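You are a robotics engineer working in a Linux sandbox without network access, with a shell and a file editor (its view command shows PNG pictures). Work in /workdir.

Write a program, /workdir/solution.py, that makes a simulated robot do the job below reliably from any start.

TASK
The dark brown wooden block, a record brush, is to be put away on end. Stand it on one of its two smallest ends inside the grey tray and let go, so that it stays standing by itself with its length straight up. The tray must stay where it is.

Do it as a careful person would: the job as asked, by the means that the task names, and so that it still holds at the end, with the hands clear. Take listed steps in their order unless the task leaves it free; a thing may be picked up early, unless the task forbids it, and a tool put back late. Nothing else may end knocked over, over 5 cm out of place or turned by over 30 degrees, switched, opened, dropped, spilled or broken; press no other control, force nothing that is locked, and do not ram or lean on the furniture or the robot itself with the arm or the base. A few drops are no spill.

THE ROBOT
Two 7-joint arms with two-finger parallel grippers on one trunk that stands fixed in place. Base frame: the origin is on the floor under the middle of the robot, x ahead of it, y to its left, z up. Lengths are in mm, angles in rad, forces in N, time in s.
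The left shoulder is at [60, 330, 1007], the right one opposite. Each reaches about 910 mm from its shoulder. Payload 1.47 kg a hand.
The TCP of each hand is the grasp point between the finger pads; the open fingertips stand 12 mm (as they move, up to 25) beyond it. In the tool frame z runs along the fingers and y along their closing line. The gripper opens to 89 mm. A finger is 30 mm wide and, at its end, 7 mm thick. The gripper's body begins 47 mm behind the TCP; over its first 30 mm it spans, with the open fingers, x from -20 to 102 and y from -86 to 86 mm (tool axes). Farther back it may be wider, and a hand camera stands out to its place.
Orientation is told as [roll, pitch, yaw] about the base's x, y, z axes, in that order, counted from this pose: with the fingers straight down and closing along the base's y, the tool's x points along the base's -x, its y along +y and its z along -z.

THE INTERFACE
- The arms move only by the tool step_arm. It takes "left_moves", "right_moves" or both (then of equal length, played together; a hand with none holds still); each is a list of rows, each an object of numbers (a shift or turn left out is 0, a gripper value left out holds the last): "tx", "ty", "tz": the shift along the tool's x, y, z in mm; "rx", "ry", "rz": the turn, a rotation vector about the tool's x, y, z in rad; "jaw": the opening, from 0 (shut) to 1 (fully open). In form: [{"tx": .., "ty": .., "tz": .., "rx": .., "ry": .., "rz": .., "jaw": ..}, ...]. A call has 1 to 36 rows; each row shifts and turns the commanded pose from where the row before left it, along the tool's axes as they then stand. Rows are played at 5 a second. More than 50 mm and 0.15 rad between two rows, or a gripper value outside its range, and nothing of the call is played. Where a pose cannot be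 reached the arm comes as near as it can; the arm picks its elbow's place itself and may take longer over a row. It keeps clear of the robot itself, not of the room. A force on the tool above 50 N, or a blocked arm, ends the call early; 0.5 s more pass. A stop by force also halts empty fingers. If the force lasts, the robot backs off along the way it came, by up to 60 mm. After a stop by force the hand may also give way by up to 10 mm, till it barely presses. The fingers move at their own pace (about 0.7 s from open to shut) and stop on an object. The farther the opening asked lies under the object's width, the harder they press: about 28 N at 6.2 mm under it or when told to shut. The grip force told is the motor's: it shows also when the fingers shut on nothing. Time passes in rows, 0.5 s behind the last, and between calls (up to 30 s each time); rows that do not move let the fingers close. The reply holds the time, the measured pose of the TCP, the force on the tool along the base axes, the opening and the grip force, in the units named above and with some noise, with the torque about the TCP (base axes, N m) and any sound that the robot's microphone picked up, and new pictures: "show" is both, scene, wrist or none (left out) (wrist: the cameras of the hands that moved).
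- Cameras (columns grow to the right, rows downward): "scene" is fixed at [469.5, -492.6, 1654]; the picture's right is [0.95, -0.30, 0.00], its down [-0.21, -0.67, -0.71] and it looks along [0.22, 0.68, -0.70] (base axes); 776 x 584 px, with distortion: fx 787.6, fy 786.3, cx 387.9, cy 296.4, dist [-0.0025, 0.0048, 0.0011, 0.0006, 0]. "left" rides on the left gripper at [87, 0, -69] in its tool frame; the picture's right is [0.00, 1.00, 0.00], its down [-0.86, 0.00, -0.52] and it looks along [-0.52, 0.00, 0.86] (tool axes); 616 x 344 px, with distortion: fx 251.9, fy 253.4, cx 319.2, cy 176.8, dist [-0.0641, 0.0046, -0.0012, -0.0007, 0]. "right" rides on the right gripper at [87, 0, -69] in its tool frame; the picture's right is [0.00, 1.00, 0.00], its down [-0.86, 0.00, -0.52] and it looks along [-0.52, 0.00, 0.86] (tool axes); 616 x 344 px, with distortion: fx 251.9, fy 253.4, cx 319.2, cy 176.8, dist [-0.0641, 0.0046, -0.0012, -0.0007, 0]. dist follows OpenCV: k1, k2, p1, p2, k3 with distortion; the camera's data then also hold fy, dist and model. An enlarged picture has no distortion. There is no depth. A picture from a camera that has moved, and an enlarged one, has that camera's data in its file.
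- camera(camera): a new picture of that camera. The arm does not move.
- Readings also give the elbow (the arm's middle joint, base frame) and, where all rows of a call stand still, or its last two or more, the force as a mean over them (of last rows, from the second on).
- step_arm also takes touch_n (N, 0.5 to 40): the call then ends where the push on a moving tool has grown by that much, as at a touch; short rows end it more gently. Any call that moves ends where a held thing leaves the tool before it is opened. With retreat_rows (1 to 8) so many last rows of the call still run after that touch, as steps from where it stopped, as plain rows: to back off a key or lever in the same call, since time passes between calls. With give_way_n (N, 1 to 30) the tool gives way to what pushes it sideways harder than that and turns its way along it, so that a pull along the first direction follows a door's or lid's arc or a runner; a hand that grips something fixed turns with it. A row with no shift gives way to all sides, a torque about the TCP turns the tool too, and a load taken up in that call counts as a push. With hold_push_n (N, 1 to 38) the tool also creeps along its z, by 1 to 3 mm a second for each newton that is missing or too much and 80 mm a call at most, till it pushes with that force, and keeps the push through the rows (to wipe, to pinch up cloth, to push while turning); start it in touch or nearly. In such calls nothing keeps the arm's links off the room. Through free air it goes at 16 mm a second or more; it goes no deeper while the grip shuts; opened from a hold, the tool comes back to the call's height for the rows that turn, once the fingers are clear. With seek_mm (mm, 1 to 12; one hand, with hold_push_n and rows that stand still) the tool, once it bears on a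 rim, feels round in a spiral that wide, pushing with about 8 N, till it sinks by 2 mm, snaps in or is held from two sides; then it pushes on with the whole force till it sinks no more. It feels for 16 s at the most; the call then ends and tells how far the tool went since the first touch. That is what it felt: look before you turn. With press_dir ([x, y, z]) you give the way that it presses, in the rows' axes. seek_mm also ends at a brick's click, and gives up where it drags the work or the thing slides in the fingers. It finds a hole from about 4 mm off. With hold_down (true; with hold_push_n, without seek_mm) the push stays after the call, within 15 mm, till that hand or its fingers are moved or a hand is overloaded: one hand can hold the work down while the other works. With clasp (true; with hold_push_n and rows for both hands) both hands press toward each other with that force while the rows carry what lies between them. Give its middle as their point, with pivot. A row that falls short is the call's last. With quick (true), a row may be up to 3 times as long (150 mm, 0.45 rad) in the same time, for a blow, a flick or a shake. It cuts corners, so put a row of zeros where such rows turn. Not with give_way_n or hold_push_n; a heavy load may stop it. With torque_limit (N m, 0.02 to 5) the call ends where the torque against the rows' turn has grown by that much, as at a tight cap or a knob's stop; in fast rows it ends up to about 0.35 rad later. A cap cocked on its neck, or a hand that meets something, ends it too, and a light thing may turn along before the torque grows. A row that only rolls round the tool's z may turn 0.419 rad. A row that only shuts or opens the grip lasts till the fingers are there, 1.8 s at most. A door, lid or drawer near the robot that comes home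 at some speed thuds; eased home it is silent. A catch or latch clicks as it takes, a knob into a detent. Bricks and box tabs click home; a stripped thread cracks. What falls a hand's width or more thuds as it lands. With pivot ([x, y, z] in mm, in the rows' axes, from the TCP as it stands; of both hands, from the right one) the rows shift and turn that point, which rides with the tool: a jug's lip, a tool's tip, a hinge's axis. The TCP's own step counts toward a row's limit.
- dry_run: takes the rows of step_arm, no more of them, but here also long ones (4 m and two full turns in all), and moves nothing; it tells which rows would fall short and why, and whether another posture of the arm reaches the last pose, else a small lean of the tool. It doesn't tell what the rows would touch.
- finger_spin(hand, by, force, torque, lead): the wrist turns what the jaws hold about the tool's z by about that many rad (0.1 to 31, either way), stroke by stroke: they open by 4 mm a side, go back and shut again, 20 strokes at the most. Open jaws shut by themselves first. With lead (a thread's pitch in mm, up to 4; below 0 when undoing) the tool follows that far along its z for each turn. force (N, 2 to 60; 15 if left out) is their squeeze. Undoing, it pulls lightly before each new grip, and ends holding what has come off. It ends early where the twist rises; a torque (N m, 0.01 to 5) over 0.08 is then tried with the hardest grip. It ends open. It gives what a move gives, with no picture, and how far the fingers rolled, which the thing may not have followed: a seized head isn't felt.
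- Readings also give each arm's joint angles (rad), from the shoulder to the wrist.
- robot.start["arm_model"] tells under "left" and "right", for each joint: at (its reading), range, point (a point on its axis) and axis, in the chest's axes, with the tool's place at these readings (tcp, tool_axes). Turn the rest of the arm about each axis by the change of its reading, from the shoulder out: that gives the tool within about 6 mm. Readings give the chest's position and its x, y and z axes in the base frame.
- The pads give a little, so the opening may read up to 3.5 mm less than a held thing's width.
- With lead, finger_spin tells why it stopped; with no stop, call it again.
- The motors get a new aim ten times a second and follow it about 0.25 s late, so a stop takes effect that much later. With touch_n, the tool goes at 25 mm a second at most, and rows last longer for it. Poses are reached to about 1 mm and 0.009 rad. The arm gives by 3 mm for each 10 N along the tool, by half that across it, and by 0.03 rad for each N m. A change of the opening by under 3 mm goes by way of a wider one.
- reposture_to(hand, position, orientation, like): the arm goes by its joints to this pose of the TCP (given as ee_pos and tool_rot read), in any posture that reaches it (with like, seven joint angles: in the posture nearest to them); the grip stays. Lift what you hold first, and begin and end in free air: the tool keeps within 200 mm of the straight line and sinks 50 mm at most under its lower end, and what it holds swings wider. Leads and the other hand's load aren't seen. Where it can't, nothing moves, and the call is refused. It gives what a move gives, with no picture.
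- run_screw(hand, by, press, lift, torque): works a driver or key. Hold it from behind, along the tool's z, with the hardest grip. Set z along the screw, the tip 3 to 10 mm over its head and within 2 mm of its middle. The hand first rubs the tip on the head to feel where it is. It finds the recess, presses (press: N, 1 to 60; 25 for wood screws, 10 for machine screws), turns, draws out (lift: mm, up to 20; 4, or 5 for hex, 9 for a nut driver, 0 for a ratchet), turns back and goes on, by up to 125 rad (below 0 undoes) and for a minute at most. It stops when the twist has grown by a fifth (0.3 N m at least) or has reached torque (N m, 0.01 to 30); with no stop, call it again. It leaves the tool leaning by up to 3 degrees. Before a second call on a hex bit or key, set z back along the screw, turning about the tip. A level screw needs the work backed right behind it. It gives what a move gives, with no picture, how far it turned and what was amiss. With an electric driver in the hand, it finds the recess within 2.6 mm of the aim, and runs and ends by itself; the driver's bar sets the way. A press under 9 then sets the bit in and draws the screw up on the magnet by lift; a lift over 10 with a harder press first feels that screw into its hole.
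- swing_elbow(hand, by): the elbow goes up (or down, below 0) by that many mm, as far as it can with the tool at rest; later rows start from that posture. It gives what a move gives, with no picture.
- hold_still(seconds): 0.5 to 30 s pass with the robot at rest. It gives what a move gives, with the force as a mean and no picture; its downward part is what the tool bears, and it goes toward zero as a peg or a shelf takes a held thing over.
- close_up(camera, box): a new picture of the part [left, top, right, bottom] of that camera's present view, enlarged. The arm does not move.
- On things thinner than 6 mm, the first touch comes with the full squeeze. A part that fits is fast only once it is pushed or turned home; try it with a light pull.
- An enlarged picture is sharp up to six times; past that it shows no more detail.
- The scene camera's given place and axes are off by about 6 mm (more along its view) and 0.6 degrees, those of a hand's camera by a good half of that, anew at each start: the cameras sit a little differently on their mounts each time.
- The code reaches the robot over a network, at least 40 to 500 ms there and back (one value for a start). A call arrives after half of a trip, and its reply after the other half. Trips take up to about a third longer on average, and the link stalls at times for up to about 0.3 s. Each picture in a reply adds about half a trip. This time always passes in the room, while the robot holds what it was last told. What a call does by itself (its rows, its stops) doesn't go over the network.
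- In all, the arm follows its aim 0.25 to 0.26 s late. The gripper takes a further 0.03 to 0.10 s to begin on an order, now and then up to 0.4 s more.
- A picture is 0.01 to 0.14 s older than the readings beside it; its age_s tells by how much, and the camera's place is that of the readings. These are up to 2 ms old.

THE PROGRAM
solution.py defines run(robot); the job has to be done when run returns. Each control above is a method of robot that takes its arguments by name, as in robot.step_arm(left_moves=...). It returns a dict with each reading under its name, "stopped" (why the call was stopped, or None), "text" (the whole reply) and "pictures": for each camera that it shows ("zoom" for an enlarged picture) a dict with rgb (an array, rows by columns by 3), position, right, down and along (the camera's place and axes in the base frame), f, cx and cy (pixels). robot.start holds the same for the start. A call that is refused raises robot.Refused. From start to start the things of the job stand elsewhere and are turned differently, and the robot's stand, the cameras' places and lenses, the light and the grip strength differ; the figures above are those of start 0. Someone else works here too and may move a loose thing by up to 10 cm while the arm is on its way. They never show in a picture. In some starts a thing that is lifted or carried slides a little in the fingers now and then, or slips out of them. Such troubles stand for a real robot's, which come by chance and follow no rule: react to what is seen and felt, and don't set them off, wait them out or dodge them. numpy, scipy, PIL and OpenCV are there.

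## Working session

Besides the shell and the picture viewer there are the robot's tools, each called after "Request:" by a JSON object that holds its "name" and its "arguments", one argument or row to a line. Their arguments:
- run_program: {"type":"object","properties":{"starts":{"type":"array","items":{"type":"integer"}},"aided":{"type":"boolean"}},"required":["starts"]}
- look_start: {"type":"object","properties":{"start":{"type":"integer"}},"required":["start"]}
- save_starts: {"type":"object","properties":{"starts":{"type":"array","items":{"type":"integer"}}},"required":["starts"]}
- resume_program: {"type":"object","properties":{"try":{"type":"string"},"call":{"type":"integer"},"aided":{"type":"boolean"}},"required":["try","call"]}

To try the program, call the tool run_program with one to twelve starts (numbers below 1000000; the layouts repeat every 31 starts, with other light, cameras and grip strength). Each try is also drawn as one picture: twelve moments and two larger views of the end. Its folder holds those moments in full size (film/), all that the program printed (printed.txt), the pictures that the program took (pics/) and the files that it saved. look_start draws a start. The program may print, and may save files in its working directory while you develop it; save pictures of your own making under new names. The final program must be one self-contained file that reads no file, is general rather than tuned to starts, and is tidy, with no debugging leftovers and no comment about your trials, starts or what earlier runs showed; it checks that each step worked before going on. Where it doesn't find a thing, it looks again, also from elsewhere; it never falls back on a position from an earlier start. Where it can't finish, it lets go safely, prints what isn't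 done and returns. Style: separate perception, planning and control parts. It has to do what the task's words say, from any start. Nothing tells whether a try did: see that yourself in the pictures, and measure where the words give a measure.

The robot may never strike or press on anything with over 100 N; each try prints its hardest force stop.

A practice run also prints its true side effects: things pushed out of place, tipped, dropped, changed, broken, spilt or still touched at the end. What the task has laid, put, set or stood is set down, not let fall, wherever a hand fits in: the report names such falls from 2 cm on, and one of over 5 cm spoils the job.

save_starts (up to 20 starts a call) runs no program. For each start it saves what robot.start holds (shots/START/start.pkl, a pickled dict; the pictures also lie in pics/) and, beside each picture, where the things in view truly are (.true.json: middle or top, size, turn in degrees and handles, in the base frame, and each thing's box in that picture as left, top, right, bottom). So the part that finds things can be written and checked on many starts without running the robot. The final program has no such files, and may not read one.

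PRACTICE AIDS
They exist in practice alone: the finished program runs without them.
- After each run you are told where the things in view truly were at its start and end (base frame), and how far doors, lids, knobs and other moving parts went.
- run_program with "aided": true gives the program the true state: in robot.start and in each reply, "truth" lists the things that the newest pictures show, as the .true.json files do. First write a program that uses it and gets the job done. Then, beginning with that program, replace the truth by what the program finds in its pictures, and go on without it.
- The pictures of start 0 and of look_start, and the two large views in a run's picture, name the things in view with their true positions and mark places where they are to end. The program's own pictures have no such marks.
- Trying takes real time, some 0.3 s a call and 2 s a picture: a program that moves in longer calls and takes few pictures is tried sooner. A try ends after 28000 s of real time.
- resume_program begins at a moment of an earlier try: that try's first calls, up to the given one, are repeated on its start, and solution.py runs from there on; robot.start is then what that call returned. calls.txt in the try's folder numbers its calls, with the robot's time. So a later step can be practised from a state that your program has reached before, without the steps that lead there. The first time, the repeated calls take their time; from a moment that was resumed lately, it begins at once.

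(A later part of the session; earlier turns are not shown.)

```bash
cd /workdir; cat src/3_perception.py
```

```text
def in_tray(tray, points, margin=0.0):
    return box_distance(to_local(tray, points)[..., :2], TRAY_HALF[:2]) < -margin


def ground(tray, points):
    """The height of what bears things under the points: the tray's floor or the desk."""
    return tray[2, 3] - TRAY_HALF[2] + TRAY_FLOOR * in_tray(tray, points)


def resting_guesses(view, pixels, tray):
    """Poses, lying and standing, in which a brush at rest could show as this patch."""
    guesses = []
    for attitude, height, turns in ((np.eye(3), BRUSH_HALF[2], 1), (ON_END, BRUSH_HALF[0], 3)):
        middle, _ = level_guess(view, pixels, tray[2, 3] - TRAY_HALF[2] + height)
        middle, yaw = level_guess(view, pixels, ground(tray, middle) + height)
        guesses += [pose(turn(UP * (yaw + k * np.pi / 6)) @ attitude, middle) for k in range(turns)]
    return guesses


def find_brush(views, tray, expected=None):
    """The pose of the brush at rest (lying, standing or leaning on the tray), or None."""
    walls = tray_walls(tray)

    def tried(guess, freedoms):
        brush = fit_shape(views, "brush", BRUSH_SHAPE, guess, freedoms, walls)
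        return agreement(views, "brush", BRUSH_SHAPE, brush, walls), brush

    def settled(brush):
        lowest = to_world(brush, CORNERS * BRUSH_HALF)[:, 2].min()
        return shifted(brush, UP * (ground(tray, brush[:3, 3]) - lowest))

    fits = [(0.0, None)]
    if expected is not None and np.abs(expected[2, :3]).max() > 0.999:
        fits.append(tried(settled(expected), SLIDE))
        if fits[-1][0] > 0.7:
            return fits[-1][1]
    leaning = [] if expected is None else [expected]
    for view in views:
        for pixels in view.blobs("brush"):
            guesses = resting_guesses(view, pixels, tray)
            middle = guesses[0][:3, 3]
            area = len(pixels) * view.mm_per_pixel(middle) ** 2
            if 400 < area < 14000 and np.linalg.norm(middle - tray[:3, 3]) < 700:
                fits += [tried(guess, SLIDE) for guess in guesses]
                if in_tray(tray, middle, margin=-60.0):
                    leaning += [shifted(guesses[0] @ pose(turn([0, tilt, 0]), np.zeros(3)), 18 * UP)
                                for tilt in (-0.35, 0.0, 0.35)]
    score, brush = max(fits, key=lambda fit: fit[0])
    if score < 0.75 and len(views) > 1:
        for free_score, free in (tried(guess, FREE) for guess in leaning):
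            if free_score - 0.12 > score and in_tray(tray, free[:3, 3], margin=-60.0):
                score, brush = free_score - 0.12, free
    return brush if score > 0.35 else None


def find_held_brush(views, tray, tool, expected):
    """The pose in the tool frame of the brush between the shut fingers, or None.

    The pads leave it free only to slide and to turn in their own plane.
    """
    across, closing, along = tool[:3, :3].T
    freedoms = np.array([[*across, 0, 0, 0], [*along, 0, 0, 0], [0, 0, 0, *closing]])
    walls, best, best_score = tray_walls(tray), None, 0.35
    for swing, slide in product((0.0, -0.35, 0.35, -0.7, 0.7), (0.0, 20.0)):
        guess = tool @ pose(turn([0, swing, 0]), np.zeros(3)) @ expected
        brush = fit_shape(views, "brush", BRUSH_SHAPE, shifted(guess, slide * guess[:3, 0]),
                          freedoms, walls, spans=(16, 10, 6, 4, 3, 3, 2, 2))
        score = agreement(views, "brush", BRUSH_SHAPE, brush, walls)
        if score > best_score:
            best, best_score = np.linalg.inv(tool) @ brush, score + 0.03
        if best_score > 0.75:
            break
    return best


class DeskMap:
    """The desk's top and the other things that stand on it, carved out of the pictures.

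    Space counts as empty where some picture shows desk, tray or brush behind it.
    """

    CELL, CELLS, LEVELS = 8.0, 150, 13

    def __init__(self, tray):
        self.corner = tray[:3, 3] - [*[self.CELL * self.CELLS / 2] * 2, TRAY_HALF[2]]
        cells = np.indices((self.CELLS, self.CELLS, self.LEVELS))
        self.voxels = self.corner + self.CELL * np.moveaxis(cells, 0, -1)
        self.empty = np.zeros(self.voxels.shape[:3], bool)
        self.votes = np.zeros((2, self.CELLS, self.CELLS))
        self.inland = self.room = None

    def add(self, views, tray, brush):
        floor = self.voxels[:, :, 0]
        things = [(frame, half + 7) for frame, half in ((tray, TRAY_HALF), (brush, BRUSH_HALF))
                  if frame is not None]
        for view in views:
            known = view.silhouettes(things)
            desk = cv2.medianBlur((view.maps["desk"] > 0.5).astype(np.uint8), 5)
            clear = cv2.erode(desk | known, np.ones((3, 3), np.uint8))
            pixels = view.project(self.voxels)
            self.empty |= view.frames(self.voxels) & (sample(clear, pixels).reshape(self.empty.shape) > 0)
            seen = view.sees(floor.reshape(-1, 3)).reshape(floor.shape[:2])
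            seen &= sample(known, pixels[:, :, 0]) == 0
            wooden = sample(desk, pixels[:, :, 0]) > 0
            self.votes += [seen & wooden, seen & ~wooden]
        top = self._top(in_tray(tray, floor))
        self.inland = self.CELL * ndimage.distance_transform_edt(top)
        covered = ndimage.binary_opening(top & ~self.empty[:, :, 0], np.ones((2, 2)))
        covered &= ndimage.binary_dilation(ndimage.binary_opening(covered, np.ones((3, 3))))
        solid = np.maximum.accumulate(~self.empty[:, :, ::-1], axis=2)[:, :, ::-1]
        solid = np.pad(solid & covered[..., None], ((0, 0), (0, 0), (0, 16)))
        solid[0, 0, 0] = True
        self.room = self.CELL * (ndimage.distance_transform_edt(~solid) - 0.5)

    def _top(self, under_tray):
        """The convex outline of the wood that hangs together with the tray's place."""
        wooden, other = self.votes
        likely = self.empty[:, :, 0] & (wooden >= 3 * other)
        labels, _ = ndimage.label(ndimage.binary_opening(likely, iterations=2) | under_tray)
        sure = ndimage.binary_opening(likely & (wooden >= 2), iterations=2) | under_tray
        sure &= labels == labels[under_tray].max()
        hull = cv2.convexHull(np.argwhere(sure)[:, ::-1].astype(np.int32))
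        return cv2.fillConvexPoly(np.zeros(sure.shape, np.uint8), hull, 1) > 0

    def _index(self, points):
        return np.moveaxis((points - self.corner) / self.CELL, -1, 0)

    def distance(self, points):
        """How far the points are from the other things."""
        return ndimage.map_coordinates(self.room, self._index(points), order=1, mode="nearest")

    def edge_distance(self, points):
        """How far inside the known part of the desk the points are."""
        return ndimage.map_coordinates(self.inland, self._index(points)[:2], order=1)


class Eyes:
    """Turns the robot's replies into views, and keeps what is known of the tray and the desk."""

    def __init__(self, arms):
        self.arms = arms
        self.wood = {}
        self.offsets = {camera: np.zeros(3) for camera in ("scene", *HANDS)}
        self.mounts = {}
        self.finger_views = {hand: [] for hand in HANDS}
        self.tray = None
        self.desk = None

    def views(self, pictures, readings):
        boxes, spheres = [], []
        for hand in HANDS:
            tool = tool_pose(readings, hand)
            boxes += [(tool @ pose(np.eye(3), middle), half + 1.0)
                      for middle, half in hand_boxes(readings[f"{hand}_grip_width"])]
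            middles, radii = self.arms[hand].spheres(np.array([readings[f"{hand}_joint angles"]]))
            spheres.append((middles[0], radii + 4.0))
        spheres = tuple(map(np.concatenate, zip(*spheres)))
        views = []
        for camera, picture in pictures.items():
            maps, self.wood[camera] = colour_maps(picture["rgb"], self.wood.get(camera))
            view = View(camera, picture, maps, boxes, spheres)
            if camera in HANDS:
                self._calibrate_hand_camera(view, readings)
            view.correct(self.offsets[camera])
            views.append(view)
        return views

    def _calibrate_hand_camera(self, view, readings):
        hand, earlier = view.camera, self.finger_views[view.camera]
        tool, opening = tool_pose(readings, hand), readings[f"{hand}_grip_width"]
        mount = self.mounts.setdefault(hand, to_local(tool, view.nominal))
        view.nominal = to_world(tool, mount[None])[0]
        if len(earlier) < 3 and opening > JAW_SPAN - 2:
            earlier.append((view, tool, opening))
            self.offsets[hand] = finger_offset(earlier)

    def locate_tray(self, views):
        """Find the tray anew; it also tells the desk's height and how the scene camera sits."""
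        tray = find_tray(views)
        if tray is not None:
            self.tray = tray
            self._align_scene_camera(views)
            self.desk = self.desk or DeskMap(tray)
        return tray is not None

    def track_tray(self, views):
        """Refine the tray's pose from a hand camera's view, or search for it if it is gone."""
        close = [view for view in views if view.camera in HANDS]
        shown = sum(view.sees(to_world(self.tray, outline(view, TRAY_SHAPE, self.tray)[0])).mean()
                    for view in close)
        if shown > 0.35:
            tray = fit_shape(close, "tray", TRAY_SHAPE, self.tray,
                             SLIDE_AND_RISE if shown > 0.7 else SLIDE, spans=(10, 6, 4, 3, 3, 2))
            if agreement(close, "tray", TRAY_SHAPE, tray) > 0.45:
                self.tray = tray
                self._align_scene_camera(views)
            else:
                self.locate_tray(views)

    def _align_scene_camera(self, views):
        for view in views:
            if view.camera == "scene":
                seen = view.sees(to_world(self.tray, outline(view, TRAY_SHAPE, self.tray)[0]))
                tray = fit_shape([view], "tray", TRAY_SHAPE, self.tray, SLIDE)
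                if seen.mean() > 0.6 and agreement([view], "tray", TRAY_SHAPE, tray) > 0.5:
                    self.offsets["scene"] += view.axes @ (self.tray[:3, 3] - tray[:3, 3])
                    view.correct(self.offsets["scene"])
```

```bash
cd /workdir; cat src/4_planning.py
```

```text
# =============================================================================================
# Planning
# =============================================================================================

HOVER = 45.0
CARRY_HEIGHT = 2 * TRAY_HALF[2] + 17.0
FLOOR_GAP = 4.0
HOLDING = 2 * BRUSH_HALF[1]
RELEASED = 70.0
BRUSH_POINTS = box_points(BRUSH_HALF, 6.0)
LEVEL_TOOL = np.array([[0.0, 0.0, 1.0], [0.0, -1.0, 0.0], [1.0, 0.0, 0.0]])
UPRIGHT = -np.eye(3)[::-1]


@dataclass
class Grasp:
    hand: str
    tool: np.ndarray
    opening: float
    hold: np.ndarray
    joints: np.ndarray


@dataclass
class Carry:
    """Tool poses that bring the held brush over its goal, and the tool's pose down at the goal."""
    path: np.ndarray
    goal: np.ndarray


def tight(gap, ample, least):
    """A cost that grows as a gap shrinks below the ample, and is infinite below the least."""
    return np.where(gap < least, np.inf, 4.0 * ramp(gap, ample, least) ** 2)


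def headed(heading):
    return turn(np.multiply.outer(heading, UP))


def slanted(heading, slant):
    """Tool rotations with the fingers along a heading, slanted down, and the camera on top."""
    return headed(heading) @ turn(np.multiply.outer(slant, [0.0, 1.0, 0.0])) @ LEVEL_TOOL


def bearing(origin, points):
    return np.arctan2(points[..., 1] - origin[1], points[..., 0] - origin[0])


def tray_gap(tray, points):
    """Signed distance of points from the tray's walls."""
    local = to_local(tray, points)
    aside = np.abs(box_distance(local[..., :2], TRAY_HALF[:2] - TRAY_WALL / 2)) - TRAY_WALL / 2
    above = local[..., 2] - TRAY_HALF[2]
    outside = np.hypot(np.maximum(aside, 0), np.maximum(above, 0))
    return outside + np.minimum(np.maximum(aside, above), 0)


def hand_gaps(gap, tools, openings):
    """For each tool pose with its opening, the least gap that any point of the hand leaves."""
    gaps = np.empty(len(tools))
    for opening in np.unique(openings):
        for part in np.array_split(np.flatnonzero(openings == opening), len(tools) // 1000 + 1):
            gaps[part] = gap(to_world(tools[part], hand_points(opening))).min(axis=1)
    return gaps


def pad_contact(hold):
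    """The area of a pad that lies on the held brush."""
    middle, half = hand_boxes(HOLDING)[0]
    spots = middle + half * np.array(list(product(np.linspace(-1, 1, 15), [0], np.linspace(-1, 1, 15))))
    touching = box_distance(to_local(hold, spots)[:, ::2], BRUSH_HALF[::2]) < 0
    return 4 * half[0] * half[2] * touching.mean()


def turning_path(start, end, long_way):
    """Poses from start to end that swing the fingers over and roll about them, either way round."""
    shares = np.linspace(0, 1, 19)[:, None]
    normal = np.cross(start[:3, 2], end[:3, 2])
    swing = unit(normal) * np.arctan2(np.linalg.norm(normal), start[:3, 2] @ end[:3, 2])
    roll = rotvec_of((turn(swing) @ start[:3, :3]).T @ end[:3, :3])[2]
    roll -= long_way * np.copysign(2 * np.pi, roll)
    rotations = turn(shares * swing) @ start[:3, :3] @ turn(shares * roll * UP)
    return pose(rotations, start[:3, 3] + shares * (end[:3, 3] - start[:3, 3])), abs(roll)


class Pinches:
    """The ways to pinch the brush, in a frame with x from the held end along it and z up.

    Each table gives the values of one choice and what they cost. The slant is that of the fingers
    against the brush's length, the skew their angle to it seen from above, the depth how far from
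    the end they hold, and the rise how much higher than they could.
    """

    SLANTS = {38: 0.0, 32: 0.15, 45: 0.2, 27: 0.5, 55: 1.3, 70: 1.6, 88: 1.8}
    SKEWS = {skew: (skew / 32) ** 2 for skew in range(-48, 49, 6)}
    DEPTHS = {22: 0.0, 14: 0.3, 30: 0.3, 6: 0.9, -2: 1.7, 50: 1.8}
    RISES = {0: 0.0, 6: 0.4, 12: 1.1}
    OPENINGS = {JAW_SPAN: 0.0, 72: 0.03, 60: 0.06, 52: 0.09, 46: 0.12}

    def __init__(self):
        tables = (self.SLANTS, self.SKEWS, self.DEPTHS, self.RISES, self.OPENINGS)
        costs = np.array(list(product(*(table.values() for table in tables)))).sum(axis=1)
        slant, skew, depth, rise, openings = np.array(list(product(*tables)), float).T
        slant, skew, side = np.radians(slant), np.radians(skew), np.copysign(1, skew)
        height = FINGER_HALF_WIDTH * np.cos(slant) + fingertip_reach(HOLDING) * np.sin(slant)
        height += FLOOR_GAP + rise - BRUSH_HALF[2]
        front = fingertip_reach(openings) * np.cos(slant) + FINGER_HALF_WIDTH * np.sin(slant)
        span = HOLDING / np.cos(skew) + (depth + front) * np.abs(np.tan(skew))
        corner = np.outer(side, [0, BRUSH_HALF[1], 0]) - [BRUSH_HALF[0], 0, 0]
        from_corner = np.einsum("nij,jn->ni", headed(skew), [depth, -side * span / 2, height])
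        tools = pose(slanted(skew, slant), corner + from_corner)
        square = pose(slanted(0 * skew, slant), np.c_[depth - BRUSH_HALF[0], 0 * depth, height])
        fits = span < openings
        gaps = np.zeros(len(tools))
        gaps[fits] = hand_gaps(lambda points: box_distance(points, BRUSH_HALF), tools[fits],
                               openings[fits])
        costs += tight(gaps, 11.0, 2.0)
        keep = np.isfinite(costs)
        self.tools, self.holds = tools[keep], np.linalg.inv(square[keep])
        self.skews, self.openings, self.costs = skew[keep], openings[keep], costs[keep]


class Planner:
    """Chooses grasps and ways within reach and clear of everything that the eyes know of."""

    def __init__(self, arms, eyes):
        self.arms, self.eyes, self.pinches = arms, eyes, Pinches()
        self.failed = []

    @property
    def desk_height(self):
        return self.eyes.tray[2, 3] - TRAY_HALF[2]

    def room(self, points):
        """How far the points are from the tray's walls and the other things on the desk."""
        return np.minimum(tray_gap(self.eyes.tray, points), self.eyes.desk.distance(points) - 4.0)

    def _room_over_ground(self, points):
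        over = points[..., 2] - ground(self.eyes.tray, points)
        return np.minimum(self.room(points), 6.0 * over)

    def _reach_cost(self, hand, tools):
        return tight(self.arms[hand].slack(tools), 45.0, 3.0)

    def _posture_cost(self, hand, joints):
        """The cost of postures for links near things and for joints near their limits."""
        arm = self.arms[hand]
        middles, radii = arm.spheres(joints.reshape(-1, 7))
        gap = np.minimum(self.room(middles), middles[..., 2] - self.desk_height) - radii
        spare = np.minimum(joints - arm.low, arm.high - joints).min(axis=-1)
        return tight(gap.min(axis=1).reshape(spare.shape), 30.0, 0.0) + tight(spare, 0.3, 0.07)

    def lookout(self, hand, point, rotation=None):
        """A tool pose from which the hand's camera has the point in view, and a posture for it."""
        arm = self.arms[hand]
        heading = bearing(arm.shoulder, point)
        if rotation is None:
            rotation = slanted(heading, np.radians(42))
        position = np.r_[point[:2] - 120.0 * headed(heading)[:2, 0], self.desk_height + 190.0]
        tools = pose(rotation, position - np.outer(np.arange(0, 400, 20.0), headed(heading)[:, 0]))
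        tool = tools[np.argmax(arm.slack(tools) > 50.0), None]
        return tool[0], arm.solve(tool, arm.elbow_up(tool))[0][0]

    def can_glide(self, grasp, tool, joints, brush):
        """Whether the hand can go straight from where it is to above the grasp, and on down."""
        hover = shifted(grasp.tool, HOVER * UP)
        path = subdivide([tool, hover], 15.0, 0.15)
        points = to_world(path, hand_points(grasp.opening))
        gap = np.minimum(self.room(points), box_distance(to_local(brush, points), BRUSH_HALF))
        path = np.concatenate([path, grasp.tool[None]])
        postures, miss = self.arms[grasp.hand].follow(path[None], joints)
        planned = self._posture_cost(grasp.hand, grasp.joints[None])[0]
        return (gap.min() > 4.0 and miss[0] < 2.0 and gap_between(tool, hover)[1] < 0.7
                and self._posture_cost(grasp.hand, postures).max() < planned + 2.0)

    def grasp(self, brush, hands, working, tool):
        """The best grasp of the brush, or None; one that the working hand is near is preferred."""
        best, best_cost = None, np.inf
        for hand, frame in product(hands, self._pinch_frames(brush)):
            tools = frame @ self.pinches.tools
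            costs = self.pinches.costs + self._reach_cost(hand, tools)
            costs[(self.pinches.skews != 0) & (frame[2, 2] < 0.7)] = np.inf
            costs[tools[:, 2, 2] > -0.3] = np.inf
            distance, angle = gap_between(shifted(tools, HOVER * UP), tool)
            change = 0.5 * ramp(angle, 0.03, 0.4) + 0.3 * ramp(distance, 3.0, 15.0)
            costs += change if hand == working else 1.2
            for failed in self.failed:
                distance, angle = gap_between(tools, failed)
                costs += 1.5 * ramp(distance + 50.0 * angle, 20.0, 4.0)
            order = np.argsort(costs)
            for batch in np.array_split(order, len(order) // 150):
                batch = batch[costs[batch] < best_cost]
                if len(batch):
                    cost, grasp = self._best_pinch(hand, frame, batch, costs[batch], best_cost)
                    if cost < best_cost:
                        best, best_cost = grasp, cost
        return best

    @staticmethod
    def _pinch_frames(brush):
        """The brush's frames for either end and each side, as far as they suit its attitude."""
        frames = [brush @ pose(headed(end) @ turn([side * np.pi / 2, 0, 0]), np.zeros(3))
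                  for end, side in product((0, np.pi), range(4))]
        return [frame for frame in frames if frame[2, 2] > 0.6 or frame[2, 0] < -0.8]

    def _best_pinch(self, hand, frame, batch, costs, bound):
        arm, tools = self.arms[hand], frame @ self.pinches.tools[batch]
        openings, holds = self.pinches.openings[batch], self.pinches.holds[batch]
        gaps = np.minimum(hand_gaps(self._room_over_ground, tools, openings),
                          hand_gaps(self._room_over_ground, tools, np.full(len(tools), HOLDING)))
        before, after = to_world(frame, BRUSH_POINTS), to_world(tools @ holds, BRUSH_POINTS)
        swept = np.minimum(self.room(after), self.room((before + after) / 2)).min(axis=1)
        present = self.room(before).min()
        costs = costs + tight(gaps, 12.0, 1.5) + tight(swept - min(present, 11.0), 0.0, -8.0)
        costs[swept < min(present - 1.0, 2.0)] = np.inf
        top = np.argsort(costs)[:16]
        top = top[costs[top] < bound]
        if not len(top):
            return np.inf, None
        joints, miss = arm.solve(tools[top], arm.elbow_up(tools[top]))
        costs = np.where(miss < 1.5, costs[top] + self._posture_cost(hand, joints), np.inf)
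        i = costs.argmin()
        return costs[i], Grasp(hand, tools[top[i]], openings[top[i]], holds[top[i]], joints[i])

    def ways_to_stand(self, hand, tool, joints, hold):
        """Carries that end with the held brush upright in the tray, best first."""
        tray = self.eyes.tray
        outward = bearing(self.arms[hand].shoulder, tray[:3, 3])
        aside, nearer = np.array(list(product(np.radians(np.arange(-70, 71, 10)), (0, 12, 24)))).T
        spots = tray[:3, 3] - np.outer(nearer, headed(outward)[:, 0])
        spots[:, 2] = ground(tray, spots) + BRUSH_HALF[0]
        goals = pose(headed(outward + aside) @ UPRIGHT, spots)
        heights = {CARRY_HEIGHT: 0.0, CARRY_HEIGHT + 30.0: 2.5, CARRY_HEIGHT + 65.0: 4.0}
        return self._carries(hand, tool, joints, hold, goals, 0.3 * aside ** 2 + nearer / 40, heights)

    def ways_to_lay(self, hand, tool, joints, hold):
        """Carries that end with the held brush lying where it is easy to grip, best first."""
        tray, brush = self.eyes.tray, tool @ hold
        steps = np.arange(-180, 181, 20.0)
        x, y, aside = np.array(list(product(steps, steps, (-0.35, 0.0, 0.35)))).T
        spots = brush[:3, 3] + np.c_[x, y, 0 * x]
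        spots[:, 2] = ground(tray, spots) + BRUSH_HALF[2]
        goals = pose(headed(bearing(self.arms[hand].shoulder, spots) + aside), spots)
        points = to_world(goals, BRUSH_POINTS)
        regrasps = goals @ self.pinches.tools[self.pinches.costs.argmin()]
        costs = (np.hypot(x, y) / 100 + 2 * self._reach_cost(hand, regrasps)
                 + tight(self.room(points).min(axis=1), 40.0, 12.0)
                 + tight(self.eyes.desk.edge_distance(points).min(axis=1), 50.0, 10.0))
        low = ground(tray, brush[:3, 3]) - self.desk_height + 7.0
        return self._carries(hand, tool, joints, hold, goals, costs, {low: 0.0, CARRY_HEIGHT: 1.5})

    def _carries(self, hand, tool, joints, hold, goals, costs, heights):
        """Carries to the goals (brush poses) at the heights given with their costs, best first."""
        ends = goals @ np.linalg.inv(hold)
        distance, angle = gap_between(ends, tool)
        costs = costs + self._reach_cost(hand, ends) + 0.4 * angle + distance / 300
        good = np.argsort(costs)[:60]
        costs[good] += tight(hand_gaps(self._room_over_ground, ends[good],
                                       np.full(len(good), RELEASED)), 20.0, 3.0)
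        good = [i for i in good[np.argsort(costs[good])][:16] if np.isfinite(costs[i])]
        load = np.concatenate([hand_points(HOLDING), to_world(hold, BRUSH_POINTS)])
        options = []
        for i, long_way, height in product(good, (False, True), heights):
            path, roll = turning_path(tool, ends[i], long_way)
            if roll < 4.4:
                points = to_world(path, load)
                lifts = np.outer(self.desk_height + height - points[..., 2].min(axis=1), UP)
                gaps = self.room(points + lifts[:, None]).min(axis=1)
                cost = tight(gaps.min() - min(gaps[0], 14.0), 0.0, -10.0) if gaps.min() > 3 else np.inf
                options.append((costs[i] + heights[height] + cost + 0.1 * roll,
                                Carry(shifted(path, lifts), ends[i])))
        options = [option for option in options if np.isfinite(option[0])]
        if not options:
            return []
        postures, miss = self.arms[hand].follow(
            np.array([[*carry.path, carry.goal] for _, carry in options]), joints)
        strain = self._posture_cost(hand, postures[:, 1:]).max(axis=1)
        costs = np.where(miss < 2.0, strain + [cost for cost, _ in options], np.inf)
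        return [options[i][1] for i in np.argsort(costs) if np.isfinite(costs[i])]
```

```bash
cd /workdir; cat src/5_control.py; cat dev/debug_tail.py; cat dev/build.sh
```

```text
# =============================================================================================
# Control
# =============================================================================================

class Setback(Exception):
    """A step did not work; the job may go on from a fresh look."""


class Impasse(Exception):
    """The job cannot be finished."""


def rows_along(poses):
    """The rows of step_arm that lead from each pose to the next."""
    steps = np.linalg.inv(poses[:-1]) @ poses[1:]
    numbers = np.c_[steps[:, :3, 3], rotvec_of(steps[:, :3, :3])].round(5).tolist()
    return [dict(zip(("tx", "ty", "tz", "rx", "ry", "rz"), row)) for row in numbers]


class Body:
    """The robot's controls in terms of poses; it keeps the newest readings."""

    def __init__(self, robot):
        self.robot = robot
        self.readings = dict(robot.start)

    def tool(self, hand):
        return tool_pose(self.readings, hand)

    def joints(self, hand):
        return np.array(self.readings[f"{hand}_joint angles"])

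    def opening(self, hand):
        return self.readings[f"{hand}_grip_width"]

    def _play(self, hand, rows, **options):
        """Play rows; the reason is returned if they were stopped."""
        for first in range(0, len(rows), 36):
            reply = self.robot.step_arm(**{f"{hand}_moves": rows[first:first + 36]}, **options)
            self.readings.update(reply)
            if reply["stopped"]:
                return reply["stopped"]
        return None

    def _rows(self, hand, poses, step, angle):
        tool = self.tool(hand)
        return rows_along(np.concatenate([tool[None], subdivide([tool, *poses], step, angle)]))

    def can_follow(self, hand, poses):
        rows = self._rows(hand, poses, 150.0, 0.45)
        return "fall short" not in self.robot.dry_run(**{f"{hand}_moves": rows})["text"]

    def move(self, hand, poses, opening=None, step=20.0):
        """Go through the poses and come to rest at the last."""
        rows = self._rows(hand, poses, step, 0.12) + [{"tz": 0.0}, {"tz": 0.0}]
        if opening is not None:
            rows[0]["jaw"] = opening / JAW_SPAN
        stopped = self._play(hand, rows)
        if stopped:
            raise Setback(f"a move was {stopped}")
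        if gap_between(self.tool(hand), poses[-1])[0] > 8.0:
            raise Setback("the arm fell short of a pose")

    def feel_towards(self, hand, target, step):
        """Go towards a pose in short steps; True if a touch ended the way."""
        stopped = self._play(hand, self._rows(hand, [target], step, 0.05), touch_n=3.0)
        return stopped is not None

    def set_jaws(self, hand, opening):
        """Open or shut the fingers gently."""
        start, end = max(self.opening(hand), HOLDING), max(opening, HOLDING - 8.0)
        stages = np.linspace(start, end, int(abs(end - start) / 8.0) + 2)[1:]
        rows = [{"jaw": min(1.0, width / JAW_SPAN)} for width in (*stages, opening)]
        return self._play(hand, rows + [{"tz": 0.0}])

    def reposture(self, hand, tool, joints):
        orientation = Rotation.from_matrix(tool[:3, :3] @ TOOL_AT_ZERO).as_euler("xyz")
        reply = self.robot.reposture_to(hand=hand, position=tool[:3, 3].tolist(),
                                        orientation=orientation.tolist(), like=joints.tolist())
        self.readings.update(reply)
        if reply["stopped"]:
            raise Setback(f"a change of posture was {reply['stopped']}")
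        self.move(hand, [tool])

    def pictures(self, cameras):
        return {camera: self.robot.camera(camera=camera)["pictures"][camera] for camera in cameras}


class Job:
    """Finds the brush, picks it up, stands it in the tray and checks each of these steps."""

    ATTEMPTS = 10

    def __init__(self, robot):
        self.robot, self.body = robot, Body(robot)
        self.arms = {hand: ArmModel(robot.start, hand) for hand in HANDS}
        self.eyes = Eyes(self.arms)
        self.planner = Planner(self.arms, self.eyes)
        self.hands = []
        self.hand = None
        self.brush = None
        self.hold = None

    def do(self):
        self.survey()
        for _ in range(self.ATTEMPTS):
            try:
                self.pick_up()
                standing = self.put_down()
                self.let_go()
                self.find_brush(everywhere=True)
                if standing and self.stands_in_tray():
                    return
            except (Setback, self.robot.Refused) as setback:
                print(f"Trying again: {setback}")
                self.let_go()
                self.find_brush(everywhere=True)
        raise Impasse("it did not work in many attempts")

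    # ----- looking -----

    def look(self, cameras):
        views = self.eyes.views(self.body.pictures(cameras), self.body.readings)
        if self.eyes.tray is not None:
            self.eyes.track_tray(views)
        return views

    def survey(self):
        """Find the tray, the hands that stand free to work at it, the brush and the clutter."""
        views = self.eyes.views(self.robot.start["pictures"], self.body.readings)
        for pan in (0.0, 0.4, -0.8, None):
            if self.eyes.locate_tray(views):
                break
            if pan is None:
                raise Impasse("the tray was not found")
            for hand in HANDS:
                tool = self.body.tool(hand)
                self.body.move(hand, [pose(headed(pan) @ tool[:3, :3], tool[:3, 3] + 25.0 * UP)])
            views = self.look(("scene", *HANDS))
        for hand in HANDS:
            ends = np.array([self.body.tool(hand)[:3, 3], self.eyes.tray[:3, 3]])
            if np.ptp(bearing(self.arms[hand].shoulder, ends)) < np.radians(50):
                self.hands.append(hand)
        self.hands = self.hands or [self.nearest_hand(self.eyes.tray[:3, 3], HANDS)]
        self.brush = find_brush(views, self.eyes.tray)
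        self.eyes.desk.add(views, self.eyes.tray, self.brush)
        if self.brush is None:
            self.search()

    def find_brush(self, everywhere=False):
        """Find the brush anew: with the working hand's camera, then with all, then from elsewhere."""
        own = [] if self.hand is None else [self.hand]
        views = self.look(own)
        brush = None if everywhere else find_brush(views, self.eyes.tray, self.brush)
        if brush is None:
            views += self.look([camera for camera in ("scene", *self.hands) if camera not in own])
            brush = find_brush(views, self.eyes.tray, self.brush)
        if brush is None:
            return self.search()
        self.brush = brush
        if everywhere:
            self.eyes.desk.add(views, self.eyes.tray, brush)

    def search(self):
        """Look down on the brush's last place and on places all round the tray."""
        around = [[0, 0, 0], [0, -200, 0], [0, 200, 0], [200, 0, 0], [-200, 0, 0]]
        places = [] if self.brush is None else [self.brush[:3, 3]]
        for place in places + list(to_world(self.eyes.tray, np.array(around, float))):
            hand = self.nearest_hand(place, self.hands)
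            self.take_over(hand, *self.planner.lookout(hand, place))
            views = self.look(("scene", *self.hands))
            brush = find_brush(views, self.eyes.tray)
            self.eyes.desk.add(views, self.eyes.tray, brush)
            if brush is not None:
                self.brush = brush
                return
        raise Impasse("the brush was not found")

    def measure_hold(self):
        """Check that the brush is between the fingers, and see how it sits there."""
        if self.body.opening(self.hand) < HOLDING - 10.0:
            raise Setback("the brush is not in the hand")
        tool, views = self.body.tool(self.hand), self.look([self.hand])
        hold = find_held_brush(views, self.eyes.tray, tool, self.hold)
        if hold is None:
            hold = find_held_brush(views + self.look(["scene"]), self.eyes.tray, tool, self.hold)
        if hold is None:
            raise Setback("the brush cannot be made out in the hand")
        self.hold = hold

    def stands_in_tray(self):
        corners = to_world(self.brush, CORNERS * BRUSH_HALF)
        return abs(self.brush[2, 0]) > 0.995 and in_tray(self.eyes.tray, corners, TRAY_WALL).all()

    # ----- getting into place -----

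    def nearest_hand(self, point, hands):
        return min(hands, key=lambda hand: np.linalg.norm(point - self.arms[hand].shoulder))

    def rise(self, hand):
        """Bring a hand up to where it can swing freely."""
        tool = self.body.tool(hand)
        rise = self.planner.desk_height + 190.0 - tool[2, 3]
        if rise > 10.0:
            inward = -headed(bearing(self.arms[hand].shoulder, tool[:3, 3]))[:, 0]
            self.body.move(hand, [shifted(tool, min(rise, HOVER) * UP),
                                  shifted(tool, rise * UP + 40.0 * inward)], step=30.0)

    def park(self, hand):
        """Rest a hand in front of its own shoulder, its camera turned towards the tray."""
        arm, start = self.arms[hand], tool_pose(self.robot.start, hand)
        ahead = headed(np.copysign(0.17, -arm.shoulder[1]))[:2, 0]
        place = np.r_[arm.shoulder[:2] + 320.0 * ahead, self.planner.desk_height + 280.0]
        tool = pose(headed(bearing(place, self.eyes.tray[:3, 3]) / 2) @ start[:3, :3], place)
        if gap_between(self.body.tool(hand), tool)[0] > 20.0:
            self.rise(hand)
            joints, _ = arm.solve(tool[None], self.robot.start[f"{hand}_joint angles"])
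            self.body.reposture(hand, tool, joints[0])

    def take_over(self, hand, tool, joints):
        """Make this the working hand and bring it to a high pose, the other out of its way."""
        for other in self.hands:
            if other != hand:
                self.park(other)
        self.hand = hand
        self.rise(hand)
        self.body.reposture(hand, tool, joints)

    # ----- picking up -----

    def pick_up(self):
        """Close in on the brush, looking and planning anew after every move, and grip it."""
        for _ in range(12):
            tool = self.body.tool(self.hand or self.hands[0])
            grasp = self.planner.grasp(self.brush, self.hands, self.hand, tool)
            if grasp is None:
                self.search()
                continue
            hover = shifted(grasp.tool, HOVER * UP)
            distance, angle = gap_between(tool, hover)
            if grasp.hand != self.hand or not self.planner.can_glide(
                    grasp, tool, self.body.joints(self.hand), self.brush):
                self.take_over(grasp.hand, *self.planner.lookout(grasp.hand, grasp.tool[:3, 3],
                                                                 grasp.tool[:3, :3]))
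                self.find_brush(everywhere=True)
                continue
            self.body.move(self.hand, [hover], grasp.opening)
            if distance > 12.0 or angle > 0.15:
                self.find_brush()
            elif self.straddle(grasp):
                return self.pinch(grasp)
        raise Impasse("no way was found to grip the brush")

    def straddle(self, grasp):
        """Lower the fingers round the brush; False if it turns out not to lie between them."""
        planned = self.brush
        touched = self.body.feel_towards(self.hand, grasp.tool, 3.0)
        tool = self.body.tool(self.hand)
        blocked = touched and tool[2, 3] - grasp.tool[2, 3] > 9.0
        if not blocked:
            self.body.move(self.hand, [shifted(tool, FLOOR_GAP * UP) if touched else grasp.tool])
            seen = find_brush(self.look([self.hand]), self.eyes.tray, planned)
            if seen is not None and same_place(seen, planned):
                return True
        if blocked:
            self.planner.failed.append(grasp.tool)
        self.body.move(self.hand, [shifted(grasp.tool, HOVER * UP)], step=10.0)
        self.find_brush()
        return False

    def pinch(self, grasp):
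        self.body.set_jaws(self.hand, 0.0)
        width = self.body.opening(self.hand)
        if not HOLDING - 7.0 < width < HOLDING + 4.0:
            self.planner.failed.append(grasp.tool)
            self.body.set_jaws(self.hand, grasp.opening)
            raise Setback(f"the fingers stopped {width:.0f} mm apart, not flat on the brush")
        self.hold = grasp.hold
        self.measure_hold()

    # ----- putting down -----

    def choose_carry(self, upright):
        ways = self.planner.ways_to_stand if upright else self.planner.ways_to_lay
        carries = ways(self.hand, self.body.tool(self.hand), self.body.joints(self.hand), self.hold)
        return next((carry for carry in carries[:6]
                     if self.body.can_follow(self.hand, [*carry.path, carry.goal])), None)

    def put_down(self):
        """Stand the brush in the tray, or else lay it down for a better grip; True if it stands."""
        upright = pad_contact(self.hold) > 300.0
        for _ in range(10):
            carry = self.choose_carry(upright)
            if carry is None and upright:
                upright, carry = False, self.choose_carry(False)
            if carry is None:
                raise Setback("no way was found to carry the brush")
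            distance, angle = gap_between(self.body.tool(self.hand), carry.path[-1])
            share = min(1.0, 1.9 / max(angle, 0.1))
            self.body.move(self.hand, carry.path[:round(share * len(carry.path))])
            if not upright or (distance < 15.0 and angle < 0.12):
                self.lower(carry.goal)
                if not upright:
                    return False
                self.measure_hold()
                if abs((self.body.tool(self.hand) @ self.hold)[2, 0]) > np.cos(0.09):
                    return True
            else:
                self.measure_hold()
        raise Setback("the brush does not keep still in the fingers")

    def lower(self, goal):
        """Bring the held brush down till something bears it, about at the tool's goal pose."""
        touched = (self.body.feel_towards(self.hand, shifted(goal, 12.0 * UP), 3.0)
                   if self.body.tool(self.hand)[2, 3] > goal[2, 3] + 14.0 else False)
        if not touched and not self.body.feel_towards(self.hand, shifted(goal, -20.0 * UP), 1.0):
            raise Setback("the brush met no support")

    def let_go(self):
        """Set down whatever is still held, open the fingers and draw the hand back and up."""
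        if self.hand is None:
            return
        if self.hold is not None:
            self.brush = self.body.tool(self.hand) @ self.hold
            self.hold = None
            self.body.set_jaws(self.hand, RELEASED)
        tool = self.body.tool(self.hand)
        back = shifted(tool, -60.0 * tool[:3, 2])
        self.body.move(self.hand, [back, shifted(back, 30.0 * (UP - tool[:3, 2]))], step=12.0)


def same_place(a, b):
    """Whether two poses of the brush agree, whichever end and side they count from."""
    return np.linalg.norm(a[:3, 3] - b[:3, 3]) < 8.0 and abs(a[:3, 0] @ b[:3, 0]) > np.cos(0.12)


def run(robot):
    job = Job(robot)
    try:
        job.do()
        print("Done: the brush stands on end in the tray.")
    except (Impasse, Setback, robot.Refused) as reason:
        print(f"Not done: the brush does not stand in the tray, because {reason}.")


# ---- dev only ----
_run = run
def run(robot):
    import pickle, time, traceback
    np.set_printoptions(precision=1, suppress=True, linewidth=200)
    LOG = [("start", {}, robot.start)]
    state = {"truth": robot.start.get("truth")}
    class Spy:
        start = robot.start; Refused = robot.Refused
        def __getattr__(self, name):
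            f = getattr(robot, name)
            def g(**k):
                r = f(**k); LOG.append((name, k, r))
                if r.get("truth"): state["truth"] = r["truth"]
                if r.get("stopped"): print("   #%d %s stopped: %s" % (len(LOG) - 1, name, r["stopped"][:70]), r.get("left_force"), r.get("right_force"))
                if name == "dry_run" and "fall short" in r["text"]: print("   dry:", r["text"][:150])
                return r
            return g
    def truth(name):
        t = state["truth"] or []
        if isinstance(t, dict): t = t.get("things", [])
        return next((x for x in t if x["name"] == name), None)
    def tell(B):
        if B is None: return "None"
        t = truth("record brush"); yaw = np.degrees(np.arctan2(B[1, 0], B[0, 0])); el = np.degrees(np.arcsin(np.clip(B[2, 0], -1, 1)))
        s = "%s yaw %.0f el %.1f" % (B[:3, 3], yaw, el)
        if t: s += " | err %s yaw %.1f truetilt %s" % (B[:3, 3] - t["centre"], (yaw - t["yaw"] + 90) % 180 - 90, t.get("tilt"))
        return s
    def wrap(cls, name, after):
        f = getattr(cls, name)
        def g(self, *a, **k):
            t0 = time.process_time(); r = f(self, *a, **k)
            LOG.append(("note", name, {kk: getattr(job[0], kk) for kk in ("brush", "hold", "hand")} | {"tray": job[0].eyes.tray} if job else {}))
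            print("#%d %s (%.1fs): %s" % (sum(l[0] != "note" for l in LOG) - 1, name, time.process_time() - t0, after(self, r, *a, **k))); return r
        setattr(cls, name, g); undo.append((cls, name, f))
    undo = []; job = []
    f0 = Job.__init__
    def init(self, r): f0(self, r); job.append(self)
    Job.__init__ = init; undo.append((Job, "__init__", f0))
    def trayerr(self):
        t = truth("recycling tray"); T = self.eyes.tray
        return " tray %s" % (T[:3, 3] - t["centre"] if t else T[:3, 3])
    def holdtxt(H):
        T = np.linalg.inv(H); return "depth %.1f h %.1f slant %.1f area %.0f" % (T[0, 3] + 52, T[2, 3] + 16, np.degrees(np.arctan2(-T[2, 2], T[0, 2])), pad_contact(H))
    wrap(Job, "survey", lambda s, r: tell(s.brush) + trayerr(s))
    wrap(Job, "find_brush", lambda s, r, **k: tell(s.brush) + trayerr(s))
    wrap(Job, "search", lambda s, r: tell(s.brush) + trayerr(s))
    wrap(Job, "measure_hold", lambda s, r: holdtxt(s.hold) + " w %.1f " % s.body.opening(s.hand) + tell(s.body.tool(s.hand) @ s.hold) + trayerr(s))
    wrap(Job, "straddle", lambda s, r, g: "%s z %.1f q %s" % (r, s.body.tool(s.hand)[2, 3], s.body.joints(s.hand)))
    wrap(Job, "lower", lambda s, r, g: "dz %.1f F %s" % (s.body.tool(s.hand)[2, 3] - g[2, 3], s.body.readings[s.hand + "_force"]))
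    wrap(Job, "choose_carry", lambda s, r, u: "upright %s " % u + ("None" if r is None else "goal %s head %.0f slack %.0f" % (r.goal[:3, 3], np.degrees(np.arctan2(r.goal[1, 2], r.goal[0, 2])), s.arms[s.hand].slack(r.goal))))
    def gtxt(s, g, B, *a):
        if g is None: return "None"
        sk = np.degrees(np.arccos(min(1, abs((g.tool @ g.hold)[:3, 0] @ B[:3, 0]))))
        return "%s %s skew %.0f open %.0f slack %.0f gap %.1f" % (g.hand, holdtxt(g.hold), sk, g.opening, s.arms[g.hand].slack(g.tool), s.room(to_world(g.tool, hand_points(g.opening))).min())
    wrap(Planner, "grasp", gtxt)
    try:
        _run(Spy())
    except Exception:
        traceback.print_exc()
        print(traceback.format_exc())
    finally:
        for c, n, f in undo: setattr(c, n, f)
        pickle.dump(LOG, open("log.pkl", "wb"))
#!/bin/bash
cd /workdir; cat src/[0-9]_*.py > solution.py
if [ "$1" = debug ]; then cat dev/debug_tail.py >> solution.py; fi
```

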